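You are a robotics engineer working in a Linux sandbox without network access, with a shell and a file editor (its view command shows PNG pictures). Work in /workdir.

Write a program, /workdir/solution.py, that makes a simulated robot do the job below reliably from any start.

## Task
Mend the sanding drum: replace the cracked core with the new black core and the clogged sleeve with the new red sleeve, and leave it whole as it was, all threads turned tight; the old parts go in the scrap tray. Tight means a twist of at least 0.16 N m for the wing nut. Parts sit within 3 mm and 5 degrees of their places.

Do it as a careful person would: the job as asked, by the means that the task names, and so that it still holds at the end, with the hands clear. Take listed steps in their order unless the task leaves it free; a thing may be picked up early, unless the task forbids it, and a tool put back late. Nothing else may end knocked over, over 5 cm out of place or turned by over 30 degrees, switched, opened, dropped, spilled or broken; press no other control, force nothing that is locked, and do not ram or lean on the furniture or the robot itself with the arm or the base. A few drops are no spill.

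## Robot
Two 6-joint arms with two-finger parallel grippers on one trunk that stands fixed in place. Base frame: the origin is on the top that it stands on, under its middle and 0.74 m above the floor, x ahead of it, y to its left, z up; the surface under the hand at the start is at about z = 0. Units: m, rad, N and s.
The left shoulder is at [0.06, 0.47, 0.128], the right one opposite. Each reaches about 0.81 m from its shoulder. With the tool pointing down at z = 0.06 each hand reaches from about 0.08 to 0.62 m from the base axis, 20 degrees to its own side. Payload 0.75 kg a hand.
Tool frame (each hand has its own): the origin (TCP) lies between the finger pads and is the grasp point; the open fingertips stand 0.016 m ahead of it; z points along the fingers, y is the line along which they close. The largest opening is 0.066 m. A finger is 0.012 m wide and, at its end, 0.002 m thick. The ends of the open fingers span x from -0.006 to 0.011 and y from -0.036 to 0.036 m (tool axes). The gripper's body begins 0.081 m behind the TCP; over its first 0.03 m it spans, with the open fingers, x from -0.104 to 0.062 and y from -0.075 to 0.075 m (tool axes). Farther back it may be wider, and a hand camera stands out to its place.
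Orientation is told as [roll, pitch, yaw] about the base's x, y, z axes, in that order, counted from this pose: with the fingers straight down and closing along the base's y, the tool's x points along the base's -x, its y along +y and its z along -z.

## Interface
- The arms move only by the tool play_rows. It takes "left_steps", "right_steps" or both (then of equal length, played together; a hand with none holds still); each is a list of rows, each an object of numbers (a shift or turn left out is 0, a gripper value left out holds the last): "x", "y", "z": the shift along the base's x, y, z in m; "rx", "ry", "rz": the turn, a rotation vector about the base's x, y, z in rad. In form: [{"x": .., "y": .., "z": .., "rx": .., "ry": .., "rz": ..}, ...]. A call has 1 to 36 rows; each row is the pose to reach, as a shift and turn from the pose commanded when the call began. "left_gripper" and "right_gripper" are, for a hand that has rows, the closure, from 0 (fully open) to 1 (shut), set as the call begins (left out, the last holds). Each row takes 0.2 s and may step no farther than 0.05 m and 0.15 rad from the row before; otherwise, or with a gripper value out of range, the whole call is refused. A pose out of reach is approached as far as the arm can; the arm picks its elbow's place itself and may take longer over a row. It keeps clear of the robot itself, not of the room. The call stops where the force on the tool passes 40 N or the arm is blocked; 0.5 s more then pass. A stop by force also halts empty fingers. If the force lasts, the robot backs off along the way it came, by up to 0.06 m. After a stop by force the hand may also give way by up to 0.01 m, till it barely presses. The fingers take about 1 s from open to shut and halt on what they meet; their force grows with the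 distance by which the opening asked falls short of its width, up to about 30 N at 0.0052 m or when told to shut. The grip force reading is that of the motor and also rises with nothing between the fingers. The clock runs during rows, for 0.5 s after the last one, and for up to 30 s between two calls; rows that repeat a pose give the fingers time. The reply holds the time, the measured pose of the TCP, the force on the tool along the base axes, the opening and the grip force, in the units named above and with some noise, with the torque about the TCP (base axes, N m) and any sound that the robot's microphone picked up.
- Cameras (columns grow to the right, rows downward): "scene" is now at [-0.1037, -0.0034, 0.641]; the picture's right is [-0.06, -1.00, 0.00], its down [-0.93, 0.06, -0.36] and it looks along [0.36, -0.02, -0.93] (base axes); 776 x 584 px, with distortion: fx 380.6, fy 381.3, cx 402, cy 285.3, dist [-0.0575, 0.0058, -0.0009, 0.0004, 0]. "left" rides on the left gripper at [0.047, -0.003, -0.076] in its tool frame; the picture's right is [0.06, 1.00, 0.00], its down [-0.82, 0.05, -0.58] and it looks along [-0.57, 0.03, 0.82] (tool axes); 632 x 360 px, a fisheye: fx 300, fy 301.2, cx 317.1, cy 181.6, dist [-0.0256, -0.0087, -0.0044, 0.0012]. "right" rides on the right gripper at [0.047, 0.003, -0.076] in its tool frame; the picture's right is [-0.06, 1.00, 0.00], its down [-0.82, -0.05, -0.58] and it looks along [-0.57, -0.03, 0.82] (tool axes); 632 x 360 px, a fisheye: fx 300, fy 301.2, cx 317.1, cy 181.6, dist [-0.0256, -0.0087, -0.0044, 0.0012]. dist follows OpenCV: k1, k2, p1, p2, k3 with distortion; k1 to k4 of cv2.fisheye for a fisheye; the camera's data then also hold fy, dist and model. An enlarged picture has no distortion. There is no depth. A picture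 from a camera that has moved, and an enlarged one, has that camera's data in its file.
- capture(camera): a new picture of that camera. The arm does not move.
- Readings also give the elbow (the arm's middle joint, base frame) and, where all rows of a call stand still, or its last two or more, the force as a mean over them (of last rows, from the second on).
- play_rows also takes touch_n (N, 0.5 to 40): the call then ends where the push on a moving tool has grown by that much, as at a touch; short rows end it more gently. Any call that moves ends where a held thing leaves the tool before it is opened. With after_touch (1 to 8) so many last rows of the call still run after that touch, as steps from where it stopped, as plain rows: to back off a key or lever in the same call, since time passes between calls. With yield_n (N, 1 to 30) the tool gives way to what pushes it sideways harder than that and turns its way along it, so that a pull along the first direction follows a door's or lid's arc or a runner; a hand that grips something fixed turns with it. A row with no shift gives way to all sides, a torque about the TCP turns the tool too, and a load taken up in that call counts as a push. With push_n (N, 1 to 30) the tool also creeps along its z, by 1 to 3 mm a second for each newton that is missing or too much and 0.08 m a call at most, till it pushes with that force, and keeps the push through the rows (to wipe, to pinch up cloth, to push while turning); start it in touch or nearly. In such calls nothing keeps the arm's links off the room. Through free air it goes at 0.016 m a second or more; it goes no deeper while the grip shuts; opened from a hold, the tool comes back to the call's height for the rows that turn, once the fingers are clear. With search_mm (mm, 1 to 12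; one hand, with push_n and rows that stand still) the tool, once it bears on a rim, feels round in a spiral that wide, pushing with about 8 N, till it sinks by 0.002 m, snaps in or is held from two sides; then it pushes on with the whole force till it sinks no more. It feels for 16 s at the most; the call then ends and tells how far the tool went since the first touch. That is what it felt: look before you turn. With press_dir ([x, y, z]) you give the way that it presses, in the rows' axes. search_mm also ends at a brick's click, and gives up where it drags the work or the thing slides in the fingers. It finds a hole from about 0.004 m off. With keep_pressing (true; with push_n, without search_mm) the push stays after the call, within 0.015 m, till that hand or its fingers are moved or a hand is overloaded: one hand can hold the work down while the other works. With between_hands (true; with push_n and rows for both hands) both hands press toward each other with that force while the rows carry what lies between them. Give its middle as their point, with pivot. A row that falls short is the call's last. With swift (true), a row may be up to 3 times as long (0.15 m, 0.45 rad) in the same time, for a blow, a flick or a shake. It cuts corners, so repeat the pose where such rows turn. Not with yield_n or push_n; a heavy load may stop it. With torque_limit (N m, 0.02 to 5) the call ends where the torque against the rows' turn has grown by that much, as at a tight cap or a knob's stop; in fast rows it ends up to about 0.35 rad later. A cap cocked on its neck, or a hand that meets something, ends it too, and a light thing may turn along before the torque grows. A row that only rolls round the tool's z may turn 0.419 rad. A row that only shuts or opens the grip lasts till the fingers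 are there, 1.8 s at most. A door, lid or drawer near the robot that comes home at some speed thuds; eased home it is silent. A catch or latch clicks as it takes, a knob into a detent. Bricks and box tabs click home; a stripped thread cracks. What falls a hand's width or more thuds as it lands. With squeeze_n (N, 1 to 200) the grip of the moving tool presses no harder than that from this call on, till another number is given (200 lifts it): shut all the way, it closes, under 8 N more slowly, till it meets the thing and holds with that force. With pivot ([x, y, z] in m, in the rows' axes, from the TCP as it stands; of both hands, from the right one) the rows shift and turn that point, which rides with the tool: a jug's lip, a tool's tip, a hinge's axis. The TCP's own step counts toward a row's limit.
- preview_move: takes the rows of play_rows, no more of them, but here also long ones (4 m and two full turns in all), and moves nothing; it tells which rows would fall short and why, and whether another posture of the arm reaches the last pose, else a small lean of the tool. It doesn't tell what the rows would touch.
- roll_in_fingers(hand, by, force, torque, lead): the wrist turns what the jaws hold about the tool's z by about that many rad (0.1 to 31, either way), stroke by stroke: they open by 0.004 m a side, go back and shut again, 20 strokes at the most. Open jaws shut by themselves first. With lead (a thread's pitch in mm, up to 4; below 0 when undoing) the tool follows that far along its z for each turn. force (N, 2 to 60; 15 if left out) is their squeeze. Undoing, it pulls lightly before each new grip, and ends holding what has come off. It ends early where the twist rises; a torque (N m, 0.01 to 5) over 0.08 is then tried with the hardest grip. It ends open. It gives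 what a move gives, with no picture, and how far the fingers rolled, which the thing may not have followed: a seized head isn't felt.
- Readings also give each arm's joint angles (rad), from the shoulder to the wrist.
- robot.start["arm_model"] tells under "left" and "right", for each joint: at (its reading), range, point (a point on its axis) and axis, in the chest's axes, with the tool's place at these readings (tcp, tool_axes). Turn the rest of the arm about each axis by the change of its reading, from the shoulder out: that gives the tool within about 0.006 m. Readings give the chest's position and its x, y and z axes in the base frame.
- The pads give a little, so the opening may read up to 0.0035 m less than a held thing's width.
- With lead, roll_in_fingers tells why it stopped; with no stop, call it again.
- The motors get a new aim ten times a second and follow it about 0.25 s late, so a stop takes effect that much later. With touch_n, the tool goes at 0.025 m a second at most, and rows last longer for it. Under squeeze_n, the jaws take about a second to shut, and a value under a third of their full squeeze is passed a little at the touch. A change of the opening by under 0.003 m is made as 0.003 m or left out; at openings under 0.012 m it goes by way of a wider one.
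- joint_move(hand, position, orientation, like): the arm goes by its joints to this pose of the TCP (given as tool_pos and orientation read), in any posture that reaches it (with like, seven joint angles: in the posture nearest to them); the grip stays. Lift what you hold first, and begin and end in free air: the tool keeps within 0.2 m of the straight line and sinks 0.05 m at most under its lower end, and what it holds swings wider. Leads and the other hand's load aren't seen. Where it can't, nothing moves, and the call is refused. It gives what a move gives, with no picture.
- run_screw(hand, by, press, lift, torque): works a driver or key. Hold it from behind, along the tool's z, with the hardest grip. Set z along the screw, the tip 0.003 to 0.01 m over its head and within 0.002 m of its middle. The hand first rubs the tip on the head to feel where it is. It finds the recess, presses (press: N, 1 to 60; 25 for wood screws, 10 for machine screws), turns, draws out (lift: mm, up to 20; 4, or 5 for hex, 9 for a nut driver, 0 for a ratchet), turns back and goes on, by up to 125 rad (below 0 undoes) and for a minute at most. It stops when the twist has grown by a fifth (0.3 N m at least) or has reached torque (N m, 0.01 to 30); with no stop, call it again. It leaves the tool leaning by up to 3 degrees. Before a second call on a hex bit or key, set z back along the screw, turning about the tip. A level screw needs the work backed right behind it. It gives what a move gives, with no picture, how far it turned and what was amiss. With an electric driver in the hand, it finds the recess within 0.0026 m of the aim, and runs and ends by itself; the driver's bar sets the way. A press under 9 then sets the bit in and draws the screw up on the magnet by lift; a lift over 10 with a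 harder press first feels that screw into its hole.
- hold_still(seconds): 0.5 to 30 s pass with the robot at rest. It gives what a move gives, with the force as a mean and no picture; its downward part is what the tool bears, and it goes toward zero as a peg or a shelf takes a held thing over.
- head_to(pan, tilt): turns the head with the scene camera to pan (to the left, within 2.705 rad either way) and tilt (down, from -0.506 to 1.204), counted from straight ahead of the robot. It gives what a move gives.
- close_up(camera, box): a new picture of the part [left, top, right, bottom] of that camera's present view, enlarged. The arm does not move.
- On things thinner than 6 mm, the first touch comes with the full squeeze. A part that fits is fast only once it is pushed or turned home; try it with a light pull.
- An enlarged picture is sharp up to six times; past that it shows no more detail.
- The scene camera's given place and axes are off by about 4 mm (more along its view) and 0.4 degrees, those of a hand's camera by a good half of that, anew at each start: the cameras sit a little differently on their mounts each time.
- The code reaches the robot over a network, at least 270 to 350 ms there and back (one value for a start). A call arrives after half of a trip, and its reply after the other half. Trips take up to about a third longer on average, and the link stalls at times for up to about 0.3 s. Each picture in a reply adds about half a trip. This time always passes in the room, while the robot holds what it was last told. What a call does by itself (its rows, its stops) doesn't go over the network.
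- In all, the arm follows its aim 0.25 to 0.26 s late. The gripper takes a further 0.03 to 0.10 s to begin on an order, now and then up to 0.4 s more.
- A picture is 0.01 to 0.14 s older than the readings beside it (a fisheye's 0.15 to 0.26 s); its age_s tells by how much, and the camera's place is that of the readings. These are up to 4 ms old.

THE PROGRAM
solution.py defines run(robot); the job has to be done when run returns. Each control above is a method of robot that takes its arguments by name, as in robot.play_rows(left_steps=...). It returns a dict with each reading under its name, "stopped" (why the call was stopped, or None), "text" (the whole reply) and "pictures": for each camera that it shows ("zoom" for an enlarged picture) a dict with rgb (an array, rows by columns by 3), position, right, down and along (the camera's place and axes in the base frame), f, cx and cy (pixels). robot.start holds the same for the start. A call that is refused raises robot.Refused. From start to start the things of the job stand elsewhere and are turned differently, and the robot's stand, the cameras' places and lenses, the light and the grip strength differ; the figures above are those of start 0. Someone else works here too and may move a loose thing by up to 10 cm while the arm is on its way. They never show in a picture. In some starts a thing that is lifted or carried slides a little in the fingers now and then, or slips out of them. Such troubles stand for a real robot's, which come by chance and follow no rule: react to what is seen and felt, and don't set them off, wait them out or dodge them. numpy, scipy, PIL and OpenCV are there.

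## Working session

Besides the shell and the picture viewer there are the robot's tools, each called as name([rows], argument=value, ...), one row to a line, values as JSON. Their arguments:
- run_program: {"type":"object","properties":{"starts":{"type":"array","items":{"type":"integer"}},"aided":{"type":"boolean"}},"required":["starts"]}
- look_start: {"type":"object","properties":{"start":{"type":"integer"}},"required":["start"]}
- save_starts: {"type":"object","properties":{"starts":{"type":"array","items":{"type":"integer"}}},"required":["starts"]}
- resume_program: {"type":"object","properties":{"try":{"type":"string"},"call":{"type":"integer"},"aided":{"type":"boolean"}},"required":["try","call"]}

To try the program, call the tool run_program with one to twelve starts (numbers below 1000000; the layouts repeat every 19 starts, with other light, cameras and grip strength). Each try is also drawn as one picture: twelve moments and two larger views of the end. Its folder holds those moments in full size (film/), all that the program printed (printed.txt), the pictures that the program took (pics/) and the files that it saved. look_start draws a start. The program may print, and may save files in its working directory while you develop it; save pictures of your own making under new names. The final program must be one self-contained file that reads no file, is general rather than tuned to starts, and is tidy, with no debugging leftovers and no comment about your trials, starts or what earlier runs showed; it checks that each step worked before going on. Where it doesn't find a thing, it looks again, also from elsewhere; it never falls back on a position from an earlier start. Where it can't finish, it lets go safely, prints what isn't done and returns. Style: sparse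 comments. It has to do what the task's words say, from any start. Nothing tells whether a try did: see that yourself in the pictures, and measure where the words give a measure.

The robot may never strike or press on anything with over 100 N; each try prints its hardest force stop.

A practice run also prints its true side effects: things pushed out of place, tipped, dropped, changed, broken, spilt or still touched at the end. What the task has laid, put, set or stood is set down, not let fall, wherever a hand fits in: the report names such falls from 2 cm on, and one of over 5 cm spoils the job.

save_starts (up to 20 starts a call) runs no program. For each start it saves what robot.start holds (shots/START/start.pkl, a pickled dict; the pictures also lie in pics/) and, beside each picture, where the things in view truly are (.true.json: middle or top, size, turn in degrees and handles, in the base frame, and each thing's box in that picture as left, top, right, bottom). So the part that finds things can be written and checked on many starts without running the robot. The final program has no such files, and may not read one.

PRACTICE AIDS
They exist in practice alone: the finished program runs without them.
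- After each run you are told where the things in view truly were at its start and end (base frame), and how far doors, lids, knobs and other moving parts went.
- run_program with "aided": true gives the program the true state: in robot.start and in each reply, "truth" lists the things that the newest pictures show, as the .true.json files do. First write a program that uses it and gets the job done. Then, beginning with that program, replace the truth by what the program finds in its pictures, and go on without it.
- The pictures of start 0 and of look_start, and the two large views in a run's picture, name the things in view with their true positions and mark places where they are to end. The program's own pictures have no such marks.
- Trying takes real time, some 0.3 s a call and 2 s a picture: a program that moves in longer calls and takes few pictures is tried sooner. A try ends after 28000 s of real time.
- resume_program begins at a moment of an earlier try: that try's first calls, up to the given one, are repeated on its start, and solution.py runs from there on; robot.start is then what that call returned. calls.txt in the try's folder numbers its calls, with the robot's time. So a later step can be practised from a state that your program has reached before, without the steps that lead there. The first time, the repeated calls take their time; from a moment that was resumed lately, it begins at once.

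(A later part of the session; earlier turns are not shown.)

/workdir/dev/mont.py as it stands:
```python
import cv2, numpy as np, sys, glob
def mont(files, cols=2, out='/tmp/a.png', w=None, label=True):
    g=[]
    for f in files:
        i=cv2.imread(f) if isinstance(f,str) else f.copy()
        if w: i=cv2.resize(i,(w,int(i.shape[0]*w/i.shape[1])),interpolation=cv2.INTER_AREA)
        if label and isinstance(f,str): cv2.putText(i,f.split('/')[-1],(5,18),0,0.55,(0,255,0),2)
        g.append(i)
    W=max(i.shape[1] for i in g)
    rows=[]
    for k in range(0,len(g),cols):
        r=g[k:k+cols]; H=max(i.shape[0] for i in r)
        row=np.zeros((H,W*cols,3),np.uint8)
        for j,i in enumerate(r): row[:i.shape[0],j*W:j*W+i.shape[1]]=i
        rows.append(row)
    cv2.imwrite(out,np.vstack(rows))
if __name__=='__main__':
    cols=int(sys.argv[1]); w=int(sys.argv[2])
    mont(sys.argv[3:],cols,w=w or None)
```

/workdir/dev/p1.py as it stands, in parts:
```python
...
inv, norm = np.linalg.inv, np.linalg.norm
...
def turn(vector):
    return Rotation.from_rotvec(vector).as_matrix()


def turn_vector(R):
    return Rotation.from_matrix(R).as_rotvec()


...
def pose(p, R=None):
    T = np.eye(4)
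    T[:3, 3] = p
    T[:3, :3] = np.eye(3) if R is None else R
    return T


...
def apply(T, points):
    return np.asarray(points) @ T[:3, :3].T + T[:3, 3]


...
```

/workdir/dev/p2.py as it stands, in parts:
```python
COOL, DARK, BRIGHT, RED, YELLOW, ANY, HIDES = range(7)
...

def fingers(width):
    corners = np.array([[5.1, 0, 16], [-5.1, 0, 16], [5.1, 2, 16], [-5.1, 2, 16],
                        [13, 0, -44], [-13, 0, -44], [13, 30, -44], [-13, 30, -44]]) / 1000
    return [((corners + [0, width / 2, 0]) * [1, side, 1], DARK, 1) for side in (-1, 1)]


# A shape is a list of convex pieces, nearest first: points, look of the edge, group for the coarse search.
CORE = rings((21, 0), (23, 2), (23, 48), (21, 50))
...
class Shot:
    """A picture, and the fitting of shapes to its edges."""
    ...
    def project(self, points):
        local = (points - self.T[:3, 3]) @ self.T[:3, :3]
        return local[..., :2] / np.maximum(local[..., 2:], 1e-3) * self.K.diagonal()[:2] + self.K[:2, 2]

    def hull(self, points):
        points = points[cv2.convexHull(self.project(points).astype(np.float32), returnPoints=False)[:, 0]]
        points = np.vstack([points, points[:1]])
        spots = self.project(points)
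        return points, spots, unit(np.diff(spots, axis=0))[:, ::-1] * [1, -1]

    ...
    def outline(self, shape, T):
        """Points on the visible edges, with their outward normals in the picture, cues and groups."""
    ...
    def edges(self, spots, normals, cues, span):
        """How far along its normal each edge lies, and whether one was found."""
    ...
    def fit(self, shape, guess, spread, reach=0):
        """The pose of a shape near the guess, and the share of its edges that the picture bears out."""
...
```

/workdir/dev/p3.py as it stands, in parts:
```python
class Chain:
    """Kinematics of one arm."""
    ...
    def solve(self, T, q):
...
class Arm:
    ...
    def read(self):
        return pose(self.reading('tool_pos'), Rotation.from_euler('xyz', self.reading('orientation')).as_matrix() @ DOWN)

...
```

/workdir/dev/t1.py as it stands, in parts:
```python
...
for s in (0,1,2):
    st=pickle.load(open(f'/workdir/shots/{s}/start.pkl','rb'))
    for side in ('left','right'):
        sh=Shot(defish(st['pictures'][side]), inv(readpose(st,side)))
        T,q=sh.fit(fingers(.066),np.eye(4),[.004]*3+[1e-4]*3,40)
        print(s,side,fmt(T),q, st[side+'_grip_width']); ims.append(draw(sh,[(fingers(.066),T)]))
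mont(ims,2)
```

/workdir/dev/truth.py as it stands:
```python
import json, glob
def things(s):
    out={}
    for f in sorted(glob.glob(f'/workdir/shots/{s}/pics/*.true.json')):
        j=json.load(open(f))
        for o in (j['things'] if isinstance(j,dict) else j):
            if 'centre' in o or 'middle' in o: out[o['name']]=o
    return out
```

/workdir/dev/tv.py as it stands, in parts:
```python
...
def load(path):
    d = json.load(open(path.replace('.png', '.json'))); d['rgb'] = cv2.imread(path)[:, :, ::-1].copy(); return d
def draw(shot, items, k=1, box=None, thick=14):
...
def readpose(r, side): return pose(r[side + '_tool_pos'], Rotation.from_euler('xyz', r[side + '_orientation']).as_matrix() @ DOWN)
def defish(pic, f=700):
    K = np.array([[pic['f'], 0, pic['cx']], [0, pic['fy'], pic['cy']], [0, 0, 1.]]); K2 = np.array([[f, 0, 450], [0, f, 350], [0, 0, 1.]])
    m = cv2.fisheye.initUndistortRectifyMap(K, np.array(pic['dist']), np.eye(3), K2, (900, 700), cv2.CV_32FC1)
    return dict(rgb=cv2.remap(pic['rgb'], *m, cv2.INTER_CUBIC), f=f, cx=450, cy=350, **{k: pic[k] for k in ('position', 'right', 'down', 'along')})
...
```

View /tmp/a.png

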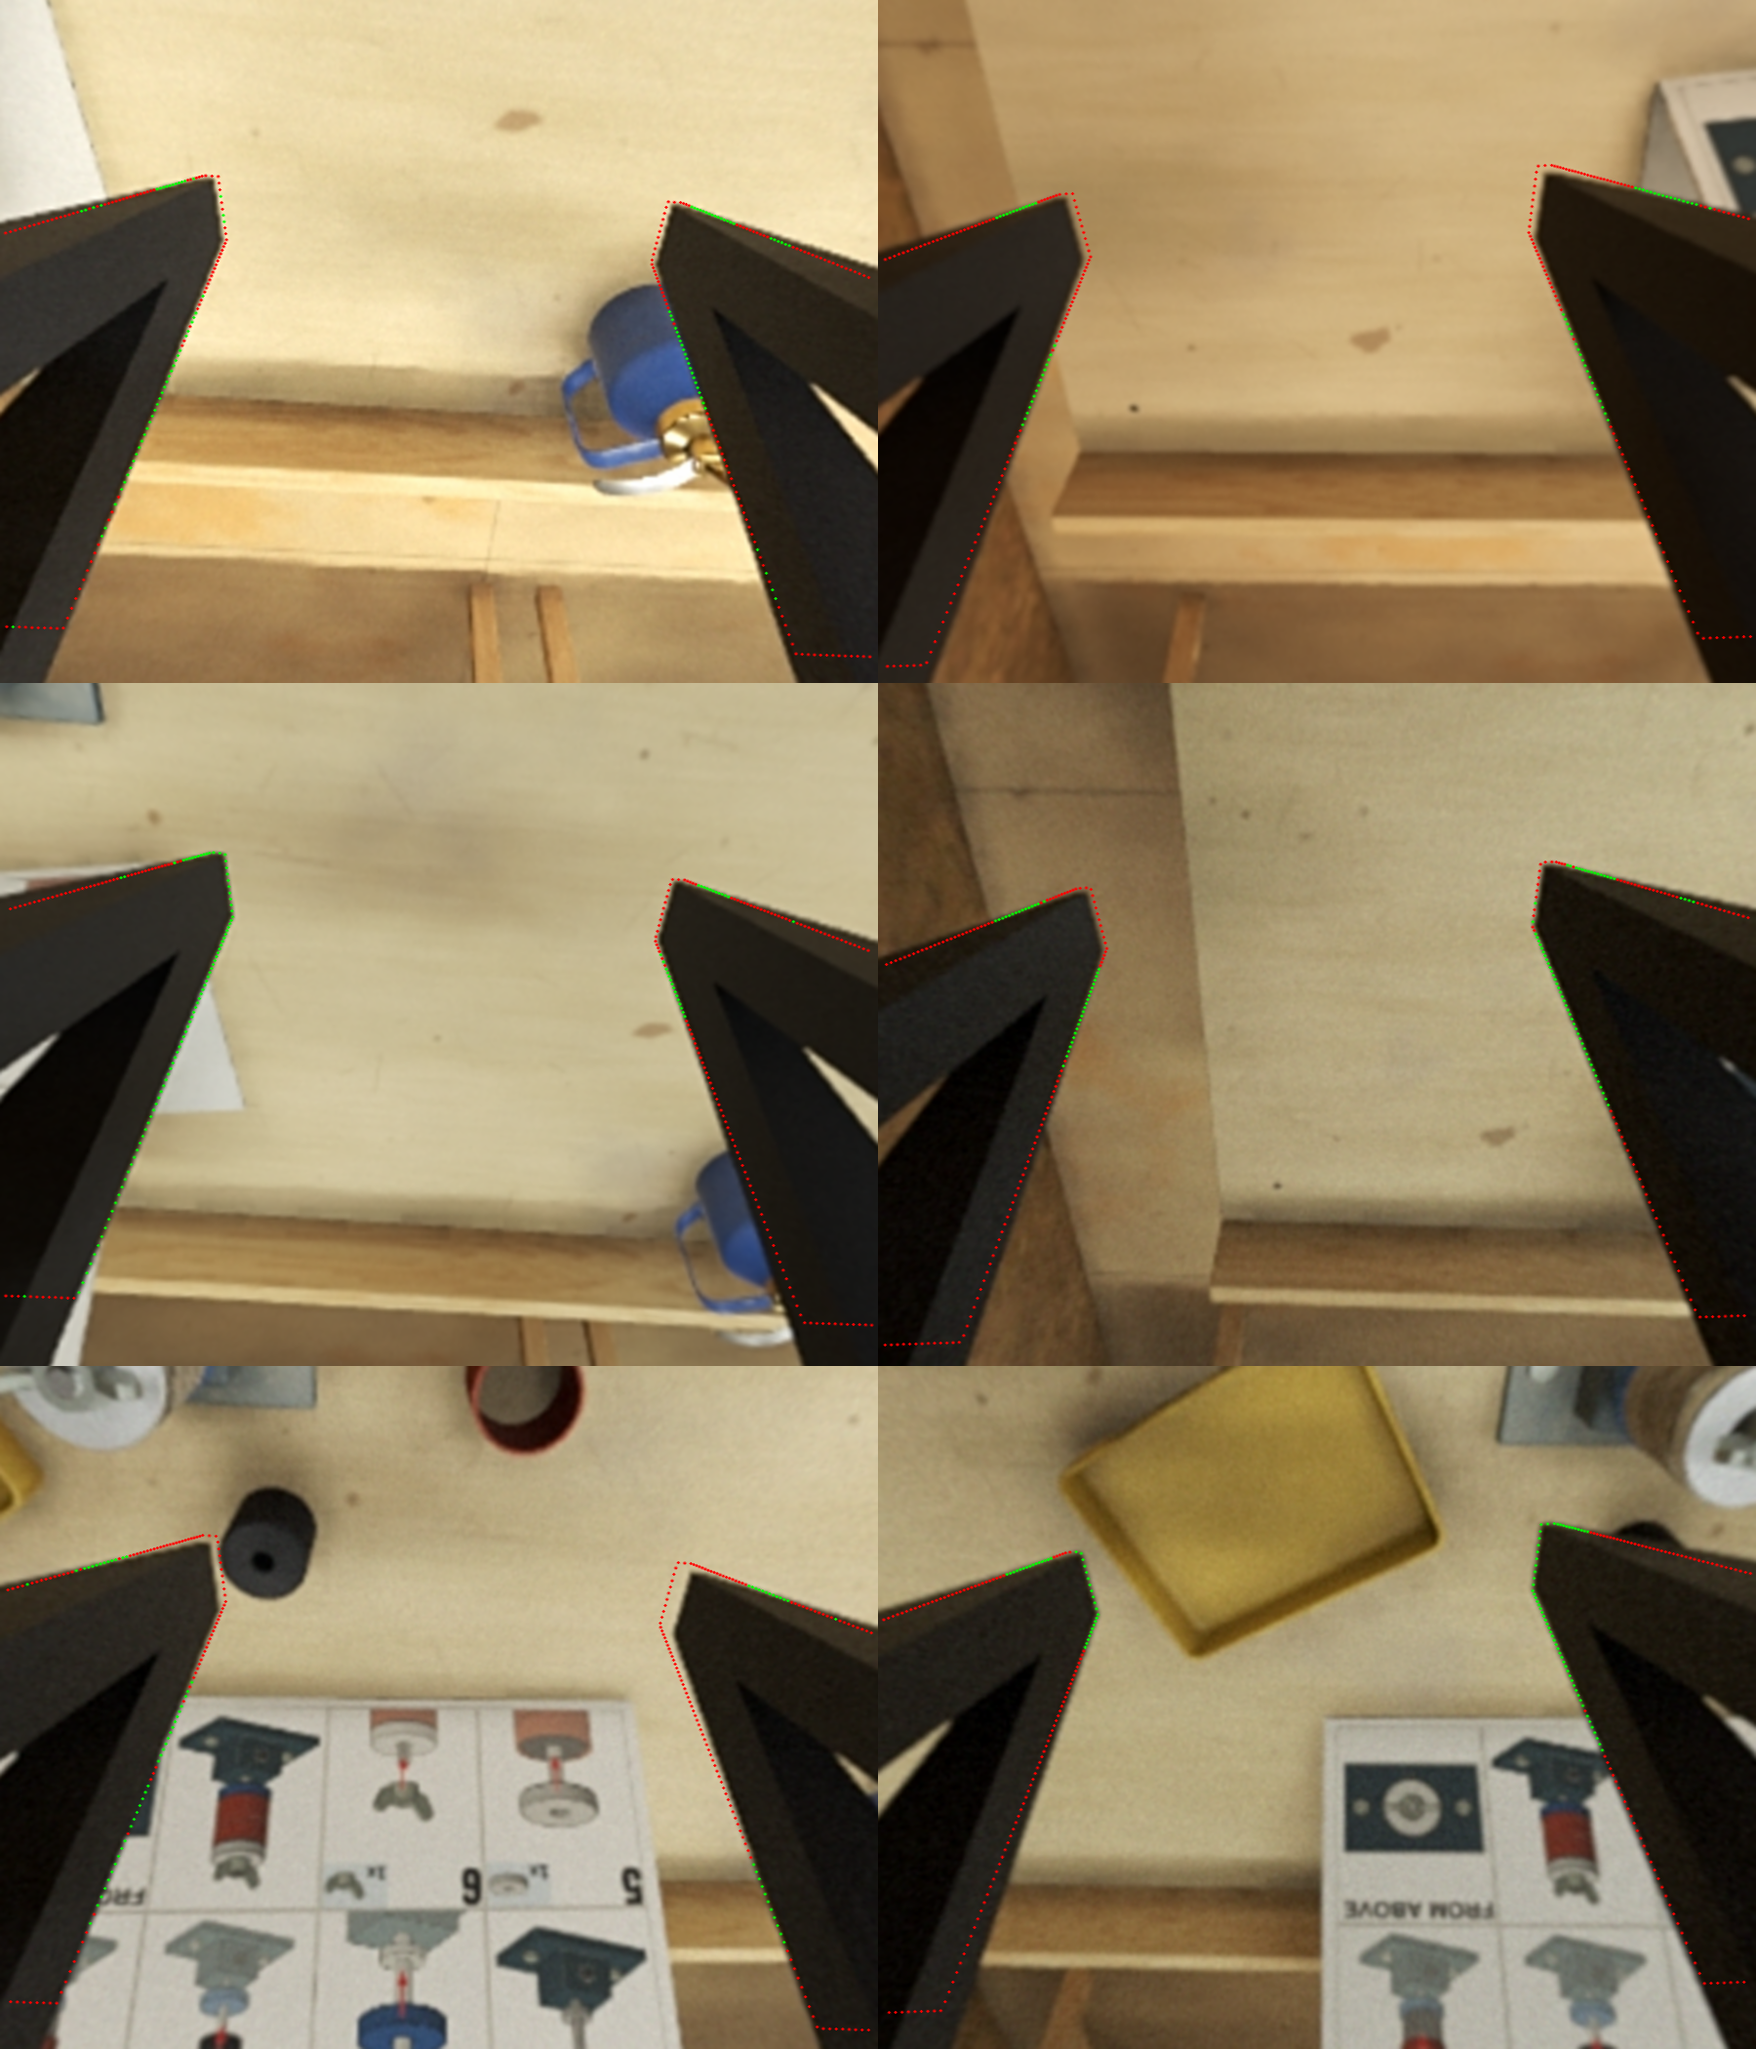

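```bash
cd /workdir/dev; cat > t2.py <<'EOF'
from tv import *
from scipy.optimize import least_squares
def fing(g,w=.066):
    xp,xm,y0,th,bp,bm,by,bi=g
    c=np.array([[xp,y0,16],[xm,y0,16],[xp,y0+th,16],[xm,y0+th,16],[bp,bi,-64],[bm,bi,-64],[bp,by,-64],[bm,by,-64]])/1000
    return [((c+[0,w/2,0])*[1,s,1],DARK,1) for s in (-1,1)]
shots=[]
for s in range(19):
    st=pickle.load(open(f'/workdir/shots/{s}/start.pkl','rb'))
    for side in ('left','right'):
        sh=Shot(defish(st['pictures'][side]), inv(readpose(st,side))); sh.w=st[side+'_grip_width']
        sh.covers=[(None,np.array([[0,520.],[900,520],[900,700],[0,700],[0,520]]),np.array([[0,-1.],[1,0],[0,1],[-1,0]])),
          (None,np.array([[0,0.],[60,0],[60,700],[0,700],[0,0]]),np.array([[0,-1.],[1,0],[0,1],[-1,0]])),(None,np.array([[840,0.],[900,0],[900,700],[840,700],[840,0]]),np.array([[0,-1.],[1,0],[0,1],[-1,0]]))]
        shots.append(sh)
g=np.array([5.1,-5.1,1,2,17,-17,36,1.])
def dist(sh,shape,T,E):
    return np.min([ (E@n.T-(c[:-1]*n).sum(1)).max(1) for _,c,n in [sh.hull(apply(T,p[0])) for p in shape]],0)
for it in range(4):
    data=[];X=[]
    for sh in shots:
        T,q=sh.fit(fing(g,sh.w),np.eye(4),[.003]*3+[.003]*3,30)
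        P,N,cue,_=sh.outline(fing(g,sh.w),T); U=sh.project(P); t,ok=sh.edges(U,N,cue,6)
        data.append((U+t[:,None]*N)[ok]); X.append(np.r_[T[:3,3]*1000,turn_vector(T[:3,:3])*1000,q])
    X=np.array(X); print(it,g.round(2),'mean',X.mean(0).round(2),'sd',X.std(0).round(2))
    def res(v):
        gg=np.r_[v[:7],v[2]]; out=[]
        for sh,E,x in zip(shots,data,v[7:].reshape(-1,6)):
            r=dist(sh,fing(gg,sh.w),pose(x[:3]/1000,turn(x[3:]/1000)),E); out+=[np.sign(r)*np.sqrt(np.log1p(r*r))/2, x/[2,2,2,3,3,3]]
        return np.concatenate(out)
    from scipy.sparse import lil_matrix
    n=sum(len(E)+6 for E in data); S=lil_matrix((n,7+6*len(shots))); k=0; S[:,:7]=1
    for i,E in enumerate(data): S[k:k+len(E)+6,7+6*i:13+6*i]=1; k+=len(E)+6
    r=least_squares(res,np.r_[g[:7],X[:,:6].ravel()],jac_sparsity=S,diff_step=None,x_scale=1,max_nfev=15,method='trf',jac='3-point') if 0 else None
    v=np.r_[g[:7],X[:,:6].ravel()]
    for j in range(5):
        r0=res(v); J=np.zeros((len(r0),len(v)))
        for a in range(7): e=np.zeros(len(v)); e[a]=.02; J[:,a]=(res(v+e)-r0)/.02
        Sd=S.toarray()
        for a in range(6):
            e=np.zeros(len(v)); e[7+a::6]=.02; J[:,7+a::6]=((res(v+e)-r0)/.02)[:,None]*Sd[:,7+a::6]
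        v=v-np.linalg.solve(J.T@J+1e-3*np.eye(len(v)),J.T@r0)
    g=np.r_[v[:7],v[2]]
print(g); print(X.round(1))
mont([draw(sh,[(fing(g,sh.w),sh.fit(fing(g,sh.w),np.eye(4),[.003]*3+[.003]*3,30)[0])],box=[0,100,900,560]) for sh in shots[:6]],2)
EOF
time python3 t2.py
```

```text
0 [  5.1  -5.1   1.    2.   17.  -17.   36.    1. ] mean [ 2.65 -0.11  2.74 -0.14  0.36 -0.01  0.5 ] sd [1.56 1.38 1.7  0.57 0.23 0.28 0.07]
1 [   6.52   13.94    0.58    3.04 -116.17  -26.    108.44    0.58] mean [-3.08 -0.65 -1.05 -0.01 -0.03  0.04  0.16] sd [0.63 1.78 0.99 0.05 0.02 0.15 0.05]
2 [   1.64   10.13    1.02    2.53 -116.73  -15.42   87.71    1.02] mean [-0.95 -1.29 -0.36  0.02 -0.02  0.03  0.26] sd [1.21 1.45 1.27 0.08 0.04 0.17 0.07]
3 [   0.47    8.89    1.09    1.23 -120.83   17.62   22.96    1.09] mean [ 0.3  -1.24 -0.22  0.11 -0.2  -0.02  0.36] sd [1.09 1.56 1.3  0.22 0.2  0.33 0.07]
[  51.2623  -21.6926  -16.885    67.7063 -193.7761   14.7988   41.1304  -16.885 ]
[[-0.8 -1.6 -0.7  0.3 -0.4 -0.2  0.3]
 [-0.7 -0.8  0.   0.  -0.   0.   0.3]
 [ 1.7 -1.   0.4  0.  -0.2  0.1  0.3]
 [-0.9 -2.3 -0.4  0.1 -0.   0.   0.4]
 [-0.   0.9 -0.1  0.1 -0.1 -0.   0.3]
 [ 1.2 -2.4  1.2  0.2 -0.1 -0.3  0.3]
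 [-0.1 -0.5 -1.3  0.1 -0.3 -0.1  0.4]
 [-0.8 -1.9 -3.6 -0.3  0.5  0.2  0.4]
 [ 0.8  1.4  2.8 -0.2 -0.2  0.3  0.4]
 [ 0.4 -2.9 -0.   0.1 -0.4  0.3  0.4]
 [ 1.4  1.4 -0.2 -0.1 -0.   0.1  0.3]
 [ 2.5 -2.1 -0.9  0.2 -0.4 -0.1  0.4]
 [ 0.6  0.2 -0.7 -0.2 -0.4 -0.1  0.4]
 [ 1.  -1.  -0.3  0.5 -0.5 -0.4  0.4]
 [ 0.6 -2.4  0.3  0.1 -0.  -0.1  0.2]
 [ 1.2 -2.5 -0.1  0.3 -0.3 -0.2  0.4]
 [ 0.   1.2 -1.8 -0.1 -0.1  0.1  0.3]
 [ 1.3 -1.4  3.  -0.1 -0.1  0.3  0.4]
 [ 0.3 -1.  -0.8  0.1 -0.3  0.   0.4]
 [ 2.4  0.8  1.   0.1 -0.1 -0.1  0.3]
 [-1.6 -3.5 -1.6 -0.1  0.2  0.1  0.4]
 [-0.9  1.3  0.5  0.1 -0.2  0.   0.3]
 [ 0.6 -4.1  1.   0.4 -0.4 -0.3  0.4]
 [-0.4 -1.7 -1.4 -0.1  0.2  0.2  0.4]
 [-2.4 -2.7  0.9 -0.  -0.   0.2  0.1]
 [-1.5 -0.2  1.3  0.1 -0.3  0.1  0.3]
 [ 1.1 -0.  -0.4  0.2 -0.2 -0.2  0.3]
 [ 2.5 -0.5  0.5  0.3 -0.3 -0.3  0.4]
 [-0.6 -3.9 -1.   0.  -0.3  0.4  0.5]
 [ 0.6 -3.1 -1.7 -0.1 -0.1  0.3  0.6]
 [ 0.5  0.6  0.5  0.9 -0.3 -1.6  0.5]
 [ 0.  -0.6  1.8 -0.  -0.2  0.2  0.3]
 [ 0.6 -1.  -1.8  0.2 -0.3 -0.   0.4]
 [-0.2 -1.1 -1.1  0.4 -0.4 -0.3  0.4]
 [-0.6 -1.1 -0.8  0.  -0.3  0.2  0.4]
 [ 0.9 -4.3 -1.9  0.2 -0.2  0.1  0.4]
 [ 0.4 -2.9 -0.4  0.  -0.2  0.3  0.4]
 [ 0.6 -0.7 -0.9  0.3 -0.4 -0.2  0.3]]
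real	0m8.394s
user	0m9.609s
sys	0m1.208s
```

View /tmp/a.png

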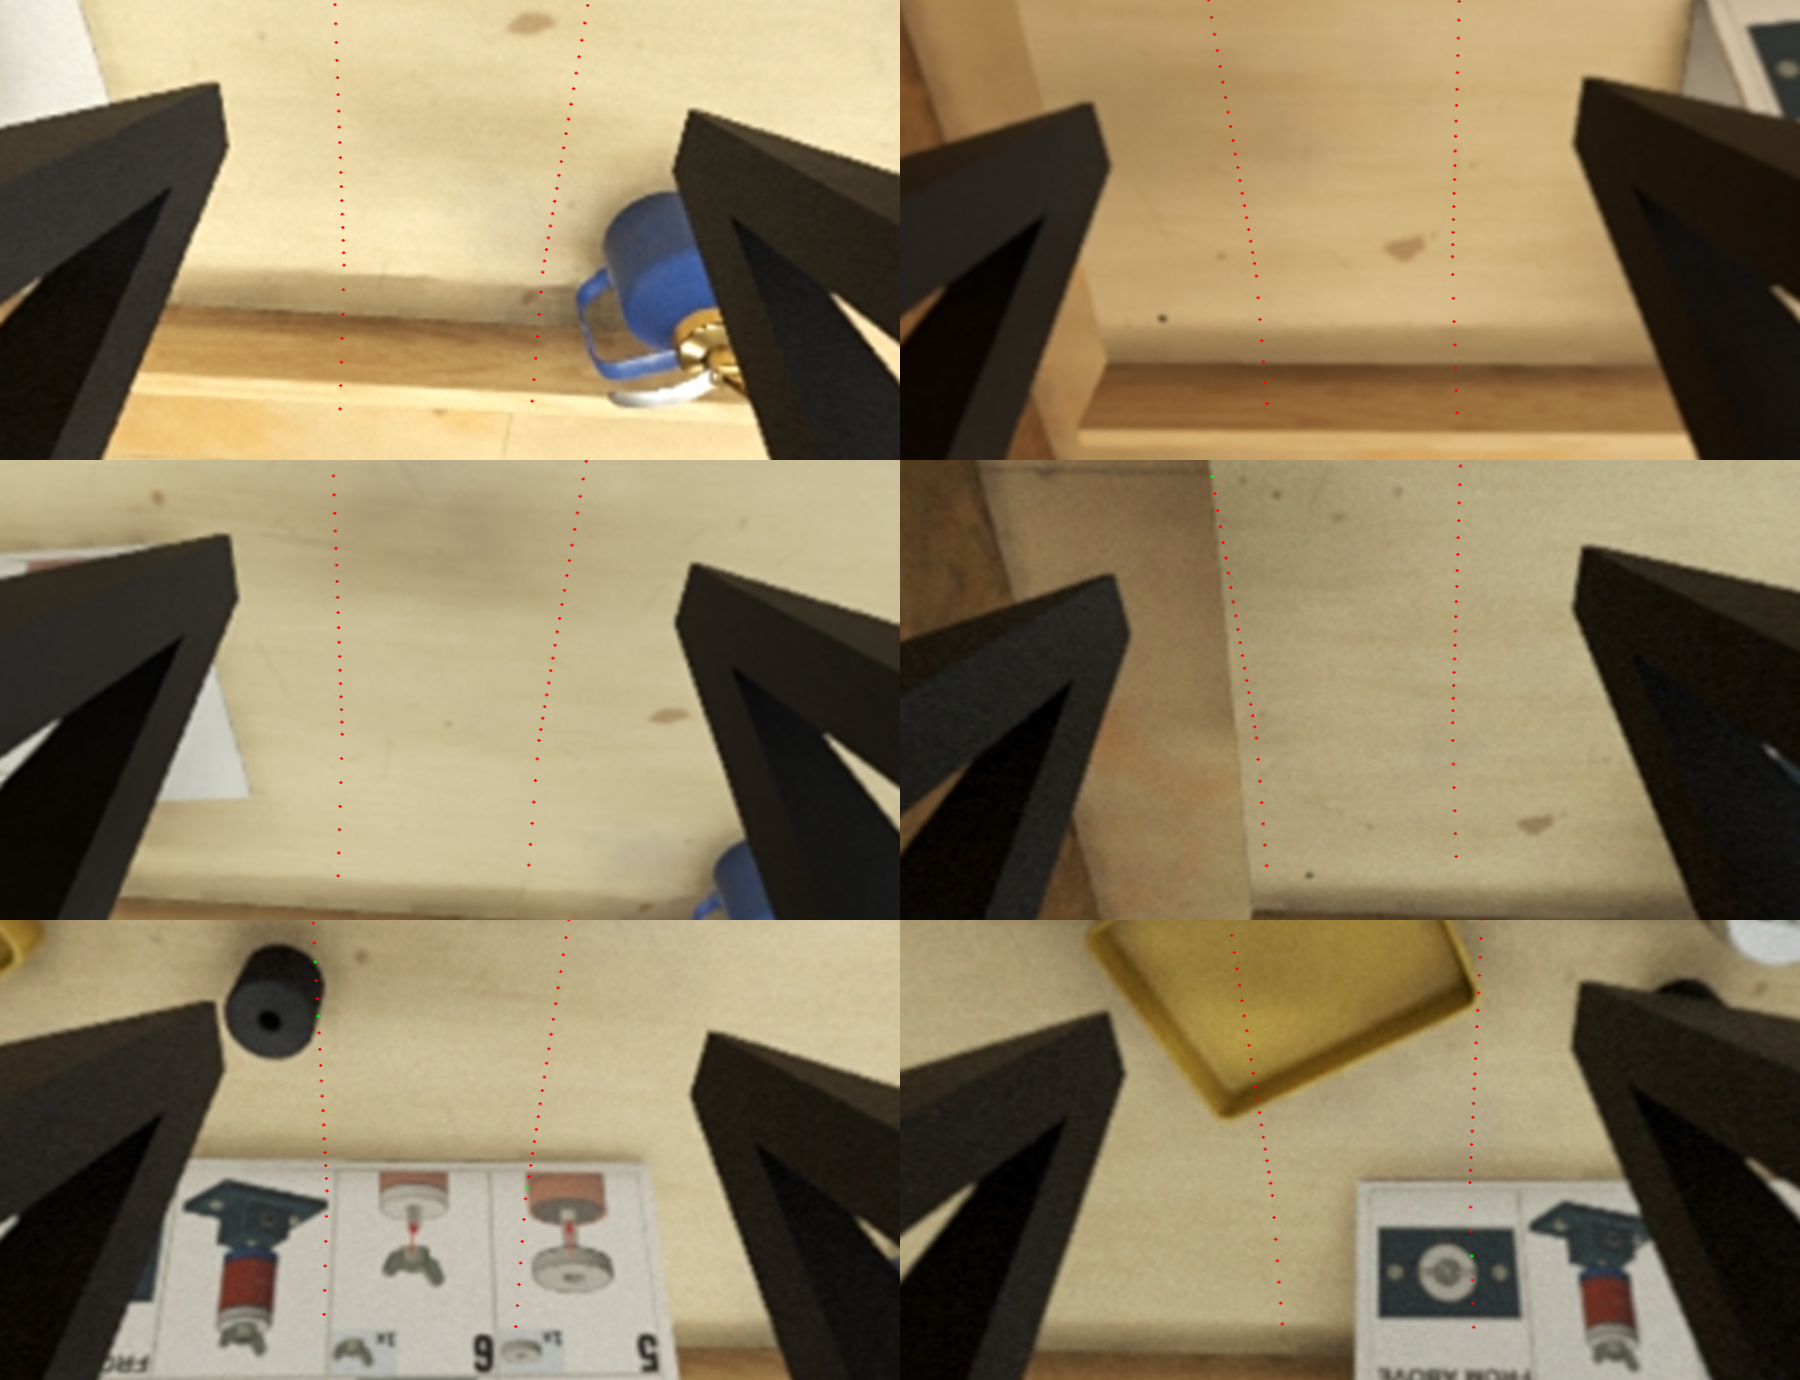

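```bash
cd /workdir/dev; python3 - <<'EOF'
s=open('t2.py').read()
s=s.replace("g=np.array([5.1,-5.1,1,2,17,-17,36,1.])","g=np.array([8.1,-2.1,0,2,20,-15,38,0.]); g0=g.copy()")
s=s.replace("gg=np.r_[v[:7],v[2]]; out=[]","gg=np.r_[v[:7],v[2]]; out=[]")
s=s.replace("v=v-np.linalg.solve(J.T@J+1e-3*np.eye(len(v)),J.T@r0)","W=np.zeros(len(v)); W[:7]=[.1,.1,1,10,1,1,1]; d=np.zeros(len(v)); d[:7]=v[:7]-g0[:7]; st=np.linalg.solve(J.T@J+np.diag(W)+np.eye(len(v)),J.T@r0+W*d); v=v-st*min(1,1.5/abs(st).max())")
s=s.replace("out+=[np.sign(r)*np.sqrt(np.log1p(r*r))/2,","out+=[np.arctan(r/2),")
s=s.replace("print(g); print(X.round(1))","print(g); print(X[:8].round(1)); print(X[::2].mean(0),X[1::2].mean(0))").replace("for it in range(4)","for it in range(6)")
open('t2.py','w').write(s)
EOF
time python3 t2.py
```

```text
0 [  8.1  -2.1   0.    2.   20.  -15.   38.    0. ] mean [ 1.33 -0.06  0.46  0.1   0.04 -0.04  0.66] sd [1.57 1.29 2.26 0.94 0.27 0.6  0.08]
1 [  7.72  -2.34   0.19   1.44  23.2  -16.01  37.71   0.19] mean [ 1.42 -0.12  0.74  0.28 -0.09 -0.2   0.94] sd [1.58 1.31 2.29 1.31 0.3  1.79 0.07]
2 [  7.7   -2.36   0.23   1.53  23.28 -16.06  37.64   0.23] mean [ 1.39 -0.12  0.8   0.28 -0.04 -0.19  0.94] sd [1.58 1.31 2.29 1.29 0.27 1.78 0.07]
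3 [  7.72  -2.35   0.23   1.48  23.29 -16.04  37.66   0.23] mean [ 1.38 -0.12  0.8   0.3  -0.05 -0.21  0.94] sd [1.58 1.31 2.29 1.31 0.27 1.78 0.07]
4 [  7.72  -2.34   0.23   1.47  23.29 -16.05  37.64   0.23] mean [ 1.37 -0.12  0.81  0.28 -0.05 -0.18  0.94] sd [1.58 1.31 2.3  1.3  0.28 1.77 0.07]
5 [  7.71  -2.36   0.23   1.48  23.28 -16.06  37.66   0.23] mean [ 1.38 -0.12  0.81  0.29 -0.05 -0.22  0.94] sd [1.58 1.31 2.29 1.31 0.27 1.76 0.07]
[  7.7113  -2.359    0.2345   1.4707  23.2869 -16.0565  37.6298   0.2345]
[[-0.4  0.2  2.2 -0.8 -0.3 -0.5  1. ]
 [ 1.2 -1.8  1.3  0.1  0.3  0.8  0.7]
 [ 1.8  1.2  3.9 -1.  -0.2  1.1  0.8]
 [ 0.2 -0.7  1.1  1.6 -0.1 -1.6  1. ]
 [ 2.5  0.7 -2.4 -1.5 -0.2  0.5  1. ]
 [ 2.2 -0.9  2.4  2.2  0.2 -1.9  0.8]
 [-0.   1.8  2.6 -1.8 -0.   0.7  1. ]
 [-0.2  0.1 -0.5  0.2  0.5  1.9  0.9]]
[ 0.9424  0.0312  1.1577 -0.7121 -0.137   0.2895  0.9577] [ 1.8223 -0.2745  0.4638  1.2897  0.029  -0.7208  0.9132]
real	0m10.013s
user	0m12.673s
sys	0m0.878s
```

View /tmp/a.png

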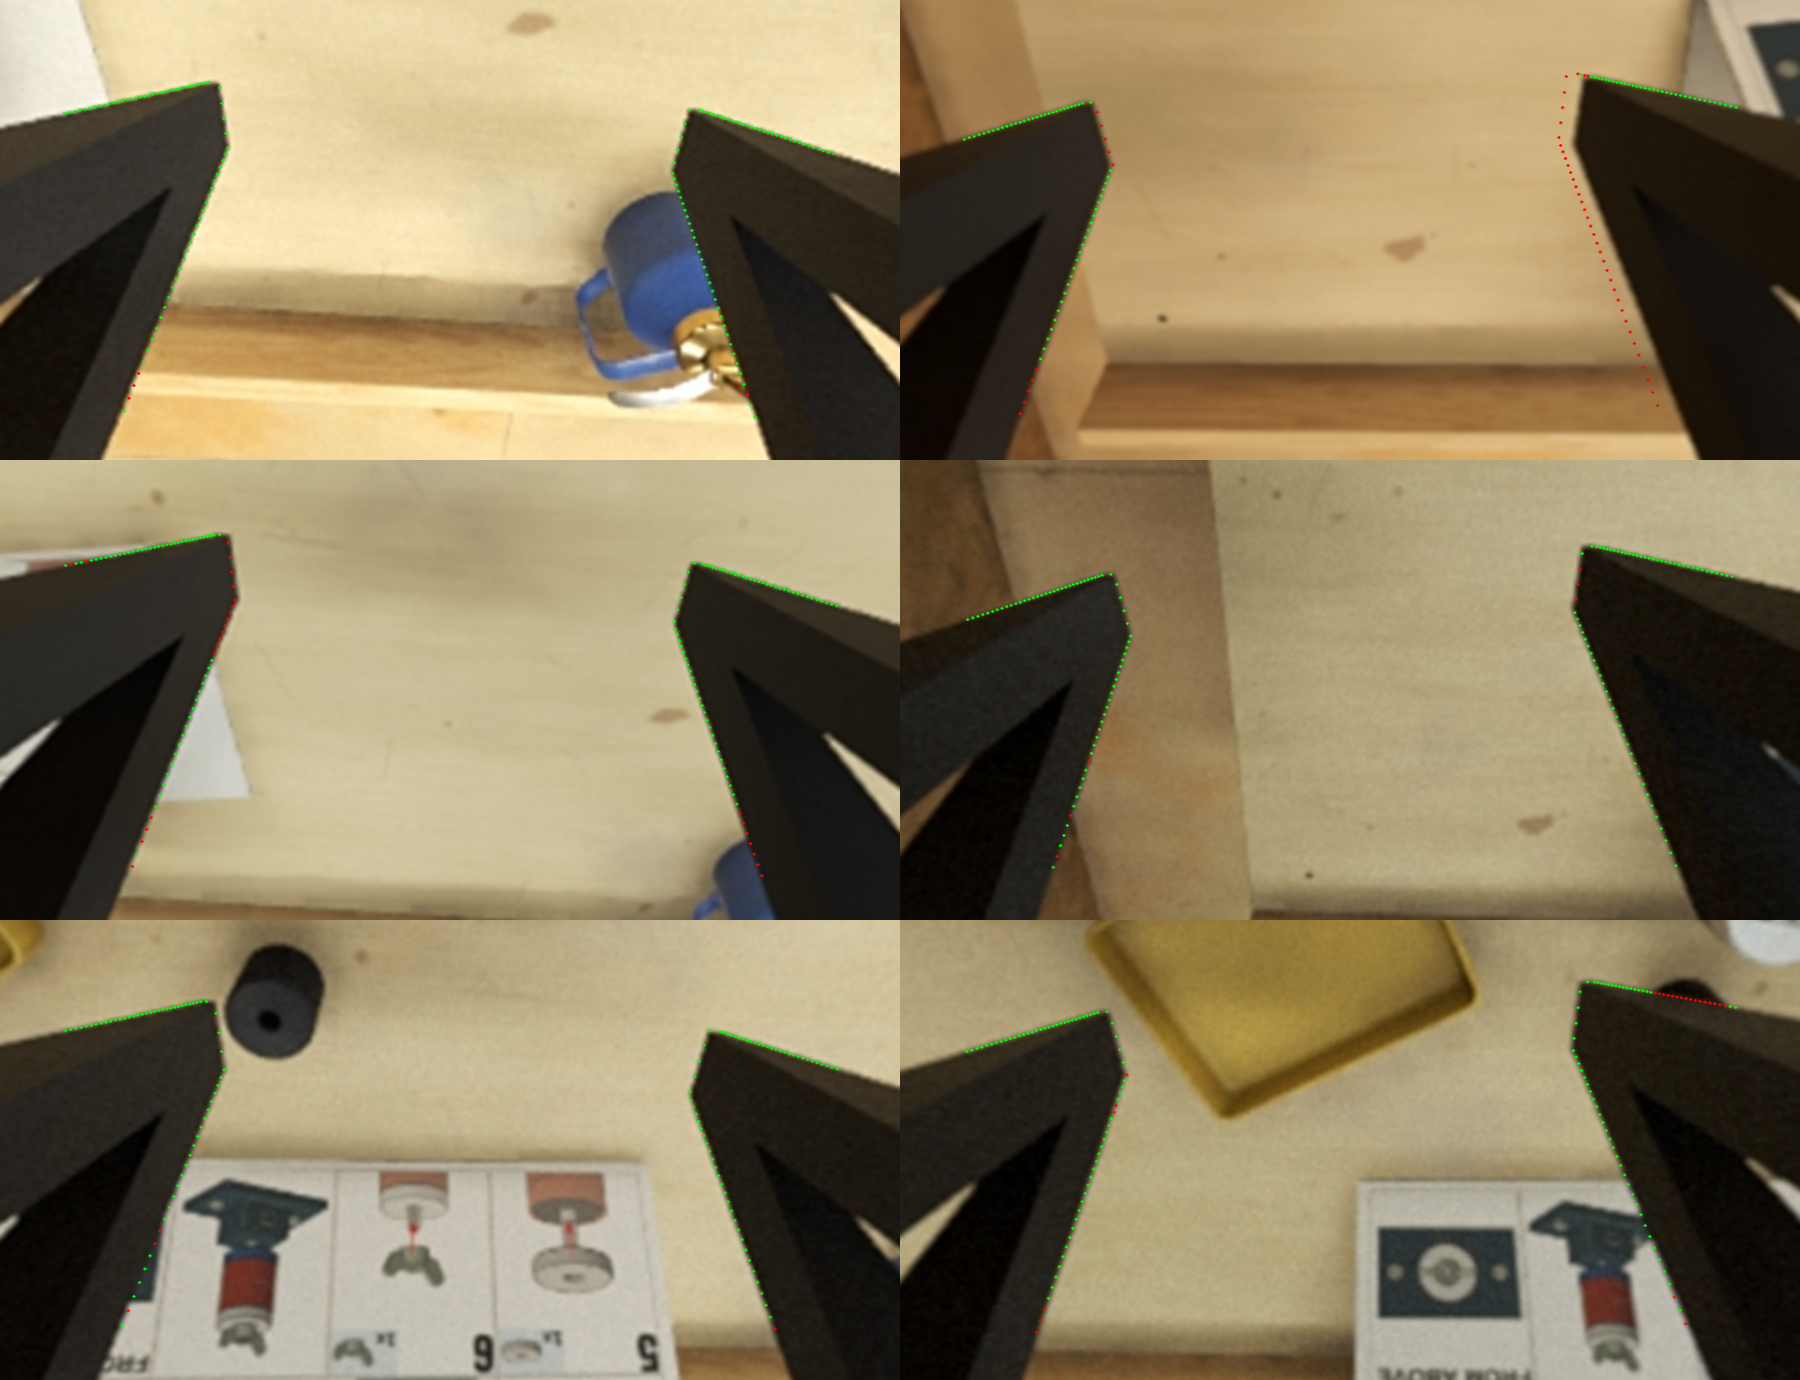

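```bash
cd /workdir/dev; sed -i 's/DARK,1) for s in (-1,1)\]/DARK,2+s) for s in (-1,1)]/' t2.py; python3 t2.py | tail -12; cat > t3.py <<'EOF'
from tv import *
for s in (0,1,2):
    st=pickle.load(open(f'/workdir/shots/{s}/start.pkl','rb'))
    for side in ('left','right'):
        c=Chain(st,side); Ti=inv(c.tip); print(side,'roll pt',apply(Ti,c.points[-1])*1000,'axis',Ti[:3,:3]@c.axes[-1], 'cam',apply(inv(readpose(st,side)),st['pictures'][side]['position'])*1000)
EOF
python3 t3.py; cat a5.py | head -50
```

```text
4 [  7.68  -2.38   0.25   1.52  23.27 -16.08  37.62   0.25] mean [ 1.4  -0.09  0.8   0.28 -0.05 -0.06  0.92] sd [1.59 1.28 2.36 1.33 0.27 1.99 0.08]
5 [  7.69  -2.39   0.26   1.5   23.27 -16.07  37.64   0.26] mean [ 1.4  -0.09  0.8   0.28 -0.04 -0.07  0.92] sd [1.59 1.28 2.36 1.33 0.26 1.98 0.07]
[  7.6993  -2.385    0.2609   1.4583  23.2705 -16.0766  37.6502   0.2609]
[[-0.4  0.2  2.3 -0.7 -0.3 -0.5  1. ]
 [ 2.3 -0.7 -2.4 -1.  -0.1  5.3  0.9]
 [ 1.7  1.2  4.  -1.  -0.2  1.1  0.8]
 [ 0.2 -0.7  1.2  1.8 -0.2 -1.6  1. ]
 [ 2.5  0.7 -2.3 -1.4 -0.1  0.6  0.9]
 [ 2.2 -0.9  2.5  2.4  0.3 -2.   0.7]
 [-0.   1.8  2.7 -1.9 -0.   0.7  1. ]
 [-0.2  0.1 -0.4  0.2  0.5  1.8  0.9]]
[ 0.9261  0.0368  1.2483 -0.6973 -0.1154  0.3526  0.9373] [ 1.8678 -0.2157  0.3487  1.2607  0.0372 -0.487   0.8973]
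left roll pt [ -0.0029   0.0086 -95.0083] axis [-0.0008  0.     -1.    ] cam [ 46.2986  -2.7647 -75.171 ]
right roll pt [  0.0212  -0.0312 -95.0064] axis [ 0.0008 -0.      1.    ] cam [ 46.6301   3.7104 -76.2535]
left roll pt [  0.0101  -0.0394 -94.9083] axis [-0.0008  0.     -1.    ] cam [ 47.7973  -2.9186 -75.0474]
right roll pt [ -0.0357   0.0776 -95.0064] axis [0.0008 0.     1.    ] cam [ 47.067    2.1074 -76.0331]
left roll pt [  0.0669  -0.055  -94.9097] axis [-0.0008  0.     -1.    ] cam [ 47.2617  -3.5344 -75.2168]
right roll pt [ -0.0797  -0.0745 -95.0109] axis [0.0008 0.     1.    ] cam [ 46.4198   2.3196 -76.0168]
import pickle, numpy as np, glob
from kin0 import *
from scipy.optimize import least_squares
from plot import *
rows=[]
for i,d in enumerate(sorted(glob.glob('../runs/012*'))):
    st=pickle.load(open(d+'/start.pkl','rb')); ch=Chain(st,'left'); D=pickle.load(open(d+'/data.pkl','rb'))
    Q=np.array([x[0] for x in D]); DIR=np.array([x[1] for x in D]); LAG=np.array([x[2] for x in D])*1000
    C=np.array([x[3]['centre'] for x in D]); TL=np.array([x[3]['tilt'] for x in D]); YW=np.array([x[3]['yaw'] for x in D])
    FK=[ch.fk(q) for q in Q]; G=np.array([f[2][2] for f in FK])
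    def res(x):
        r=[]
        for q,g,dr,c,tl,yw in zip(Q,G,DIR,C,TL,YW):
            p,R,_=ch.fk(q+x[:6])
            Ro=R@ex(x[9:12])@np.diag([-1,1,-1])@ex([0,0,np.radians(YW[0])])
            r+=list((p+R@x[6:9]-c)*1000)+[(np.degrees(np.arccos(Ro[2,2]))-tl),((np.degrees(np.arctan2(Ro[1,0],Ro[0,0]))-yw+180)%360-180)*.3]
        return np.r_[r,x[:6]/.1]
    s=least_squares(res,np.zeros(12),x_scale=.01); r=s.fun[:-6].reshape(-1,5)
    n=np.arange(len(r))
    rows.append([panel([(n,r[:,k],'-') for k in range(5)]+[(n,G[:,4]*50,'-')],d),panel([(G[DIR[:,j]==e,j]+.4*(j==2),LAG[DIR[:,j]==e,j]) for j in (1,2) for e in (-1,1)],'shoulder, elbow lag'),panel([(G[DIR[:,4]==e,4],LAG[DIR[:,4]==e,4]) for e in (-1,1)],'wrist')])
grid(rows)
```

```bash
cd /workdir/dev; python3 - <<'EOF'
s=open('p2.py').read()
a=s.index("def fingers(width):"); b=s.index("# A shape is")
s=s[:a]+'''def fingers(width):
    corners = np.array([[9.1, .25, 16.8], [-1, .25, 16.8], [9.1, 1.7, 16.8], [-1, 1.7, 16.8],
                        [24.7, .25, -63.2], [-14.7, .25, -63.2], [24.7, 37.6, -63.2], [-14.7, 37.6, -63.2]]) / 1000
    return [((corners + [0, width / 2, 0]) * [1, side, 1], DARK, 2 + side) for side in (-1, 1)]


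'''+s[b:]
open('p2.py','w').write(s)
EOF
ls ../runs/005_start0 ../runs/008_start0 ../runs/010_start0 ../runs/013_start0 ../runs/014_start0 | tr '\n' ' '; python3 - <<'EOF'
import pickle
for r in ('005','010','013','014'):
    try:
        L=pickle.load(open(f'/workdir/runs/{r}_start0/log.pkl','rb')); print(r,len(L),type(L[0]),[ (x[0],x[1]) for x in L[:6]], list(L[0][-1].keys())[:8])
    except Exception as e: print(r,e)
EOF
head -12 ../runs/005_start0/calls.txt | cut -c1-200; cat ../runs/005_start0/pics/010_zoom.json; head -30 a4.py | cut -c1-220
```

```text
../runs/005_start0: calls.txt film film.png log.pkl pics printed.txt solution.py  ../runs/008_start0: calls.txt film film.png log.pkl pics printed.txt solution.py  ../runs/010_start0: calls.txt film film.png log.pkl nutoff.pkl pics printed.txt sleeveup.pkl solution.py washeroff.pkl  ../runs/013_start0: calls.txt coreover.pkl film film.png log.pkl pics printed.txt sleeveon.pkl sleeveover.pkl solution.py  ../runs/014_start0: calls.txt film film.png log.pkl nutover.pkl nutover2.pkl pics printed.txt sleeveon.pkl solution.py 005 114 <class 'tuple'> [(1, 'play_rows'), (2, 'play_rows'), (3, 'play_rows'), (4, 'play_rows'), (5, 'play_rows'), (6, 'play_rows')] ['stopped', 'text', 'time', 'left_tool_pos', 'left_orientation', 'left_force', 'left_torque', 'left_grip_width']
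010 41 <class 'tuple'> [(1, 'play_rows'), (2, 'close_up'), (3, 'play_rows'), (4, 'play_rows'), (5, 'play_rows'), (6, 'close_up')] ['stopped', 'text', 'time', 'left_tool_pos', 'left_orientation', 'left_force', 'left_torque', 'left_grip_width']
013 66 <class 'tuple'> [(1, 'joint_move'), (2, 'close_up'), (3, 'play_rows'), (4, 'close_up'), (5, 'play_rows'), (6, 'play_rows')] ['stopped', 'time', 'left_tool_pos', 'left_orientation', 'left_force', 'left_torque', 'left_grip_width', 'left_finger_force']
014 98 <class 'tuple'> [(1, 'joint_move'), (2, 'play_rows'), (3, 'close_up'), (4, 'play_rows'), (5, 'play_rows'), (6, 'close_up')] ['stopped', 'time', 'left_tool_pos', 'left_orientation', 'left_force', 'left_torque', 'left_grip_width', 'left_finger_force']
1 3.5 s play_rows
2 5.2 s play_rows
3 6.4 s play_rows
4 7.7 s play_rows
5 8.9 s play_rows
6 10.1 s play_rows
7 11.5 s hold_still
8 11.8 s close_up
9 13.2 s play_rows
10 14.4 s play_rows
11 15.7 s play_rows
12 16.9 s play_rows
{"position": [0.1423, 0.0034, 0.2784], "right": [0.0636, 0.9971, -0.0424], "down": [0.8223, -0.0283, 0.5684], "along": [0.5655, -0.0709, -0.8217], "f": 573.8, "cx": 316.1, "cy": 516.7, "age_s": 0.174}import pickle, numpy as np, glob
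from kin0 import *
from scipy.optimize import least_squares
np.set_printoptions(precision=2, suppress=True, linewidth=200)
for d in sorted(glob.glob('../runs/012*')):
    st=pickle.load(open(d+'/start.pkl','rb')); ch=Chain(st,'left'); D=pickle.load(open(d+'/data.pkl','rb'))
    Q=np.array([x[0] for x in D]); DIR=np.array([x[1] for x in D]); LAG=np.array([x[2] for x in D])*1000
    C=np.array([x[3]['centre'] for x in D]); TL=np.array([x[3]['tilt'] for x in D]); YW=np.array([x[3]['yaw'] for x in D])
    FK=[ch.fk(q) for q in Q]; G=np.array([f[2][2] for f in FK])  # vertical lever per joint
    print(d)
    for j in range(6):
        k=DIR[:,j]!=0
        A=np.c_[np.ones(len(Q)),DIR[:,j],G[:,j]*10,DIR[:,j]*G[:,j]*10][k]
        if j in (0,5,3): A=A[:,:2]
        x=np.linalg.lstsq(A,LAG[k,j],rcond=None)[0]
        print('  lag j',j,'coef',x,'rms',(A@x-LAG[k,j]).std().round(1),'lever',G[:,j].min().round(2),G[:,j].max().round(2))
    def res(x,mode):
        r=[]
        for q,g,dr,c,tl,yw in zip(Q,G,DIR,C,TL,YW):
            p,R,_=ch.fk(q+x[:6]*(mode>0)+x[12:18]*g*(mode>1)+x[18:24]*dr*(mode>2))
            Ro=R@ex(x[9:12])@np.diag([-1,1,-1])@ex([0,0,np.radians(YW[0])])
            r+=list((p+R@x[6:9]-c)*1000)+[(np.degrees(np.arccos(Ro[2,2]))-tl),((np.degrees(np.arctan2(Ro[1,0],Ro[0,0]))-yw+180)%360-180)*.3]
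        return np.r_[r,x[:6]/.1,x[12:18]/.2,x[18:]/.02]
    for mode in (1,2,3):
        s=least_squares(res,np.zeros(24),args=(mode,),x_scale=.01); r=s.fun[:-18].reshape(-1,5)
        print('  mode',mode,'rms',r.std(0),'off',np.degrees(s.x[:6]),'grip',s.x[6:9]*1000,'sag',np.degrees(s.x[12:18]) if mode>1 else '','bl',np.degrees(s.x[18:]) if mode>2 else '')
```

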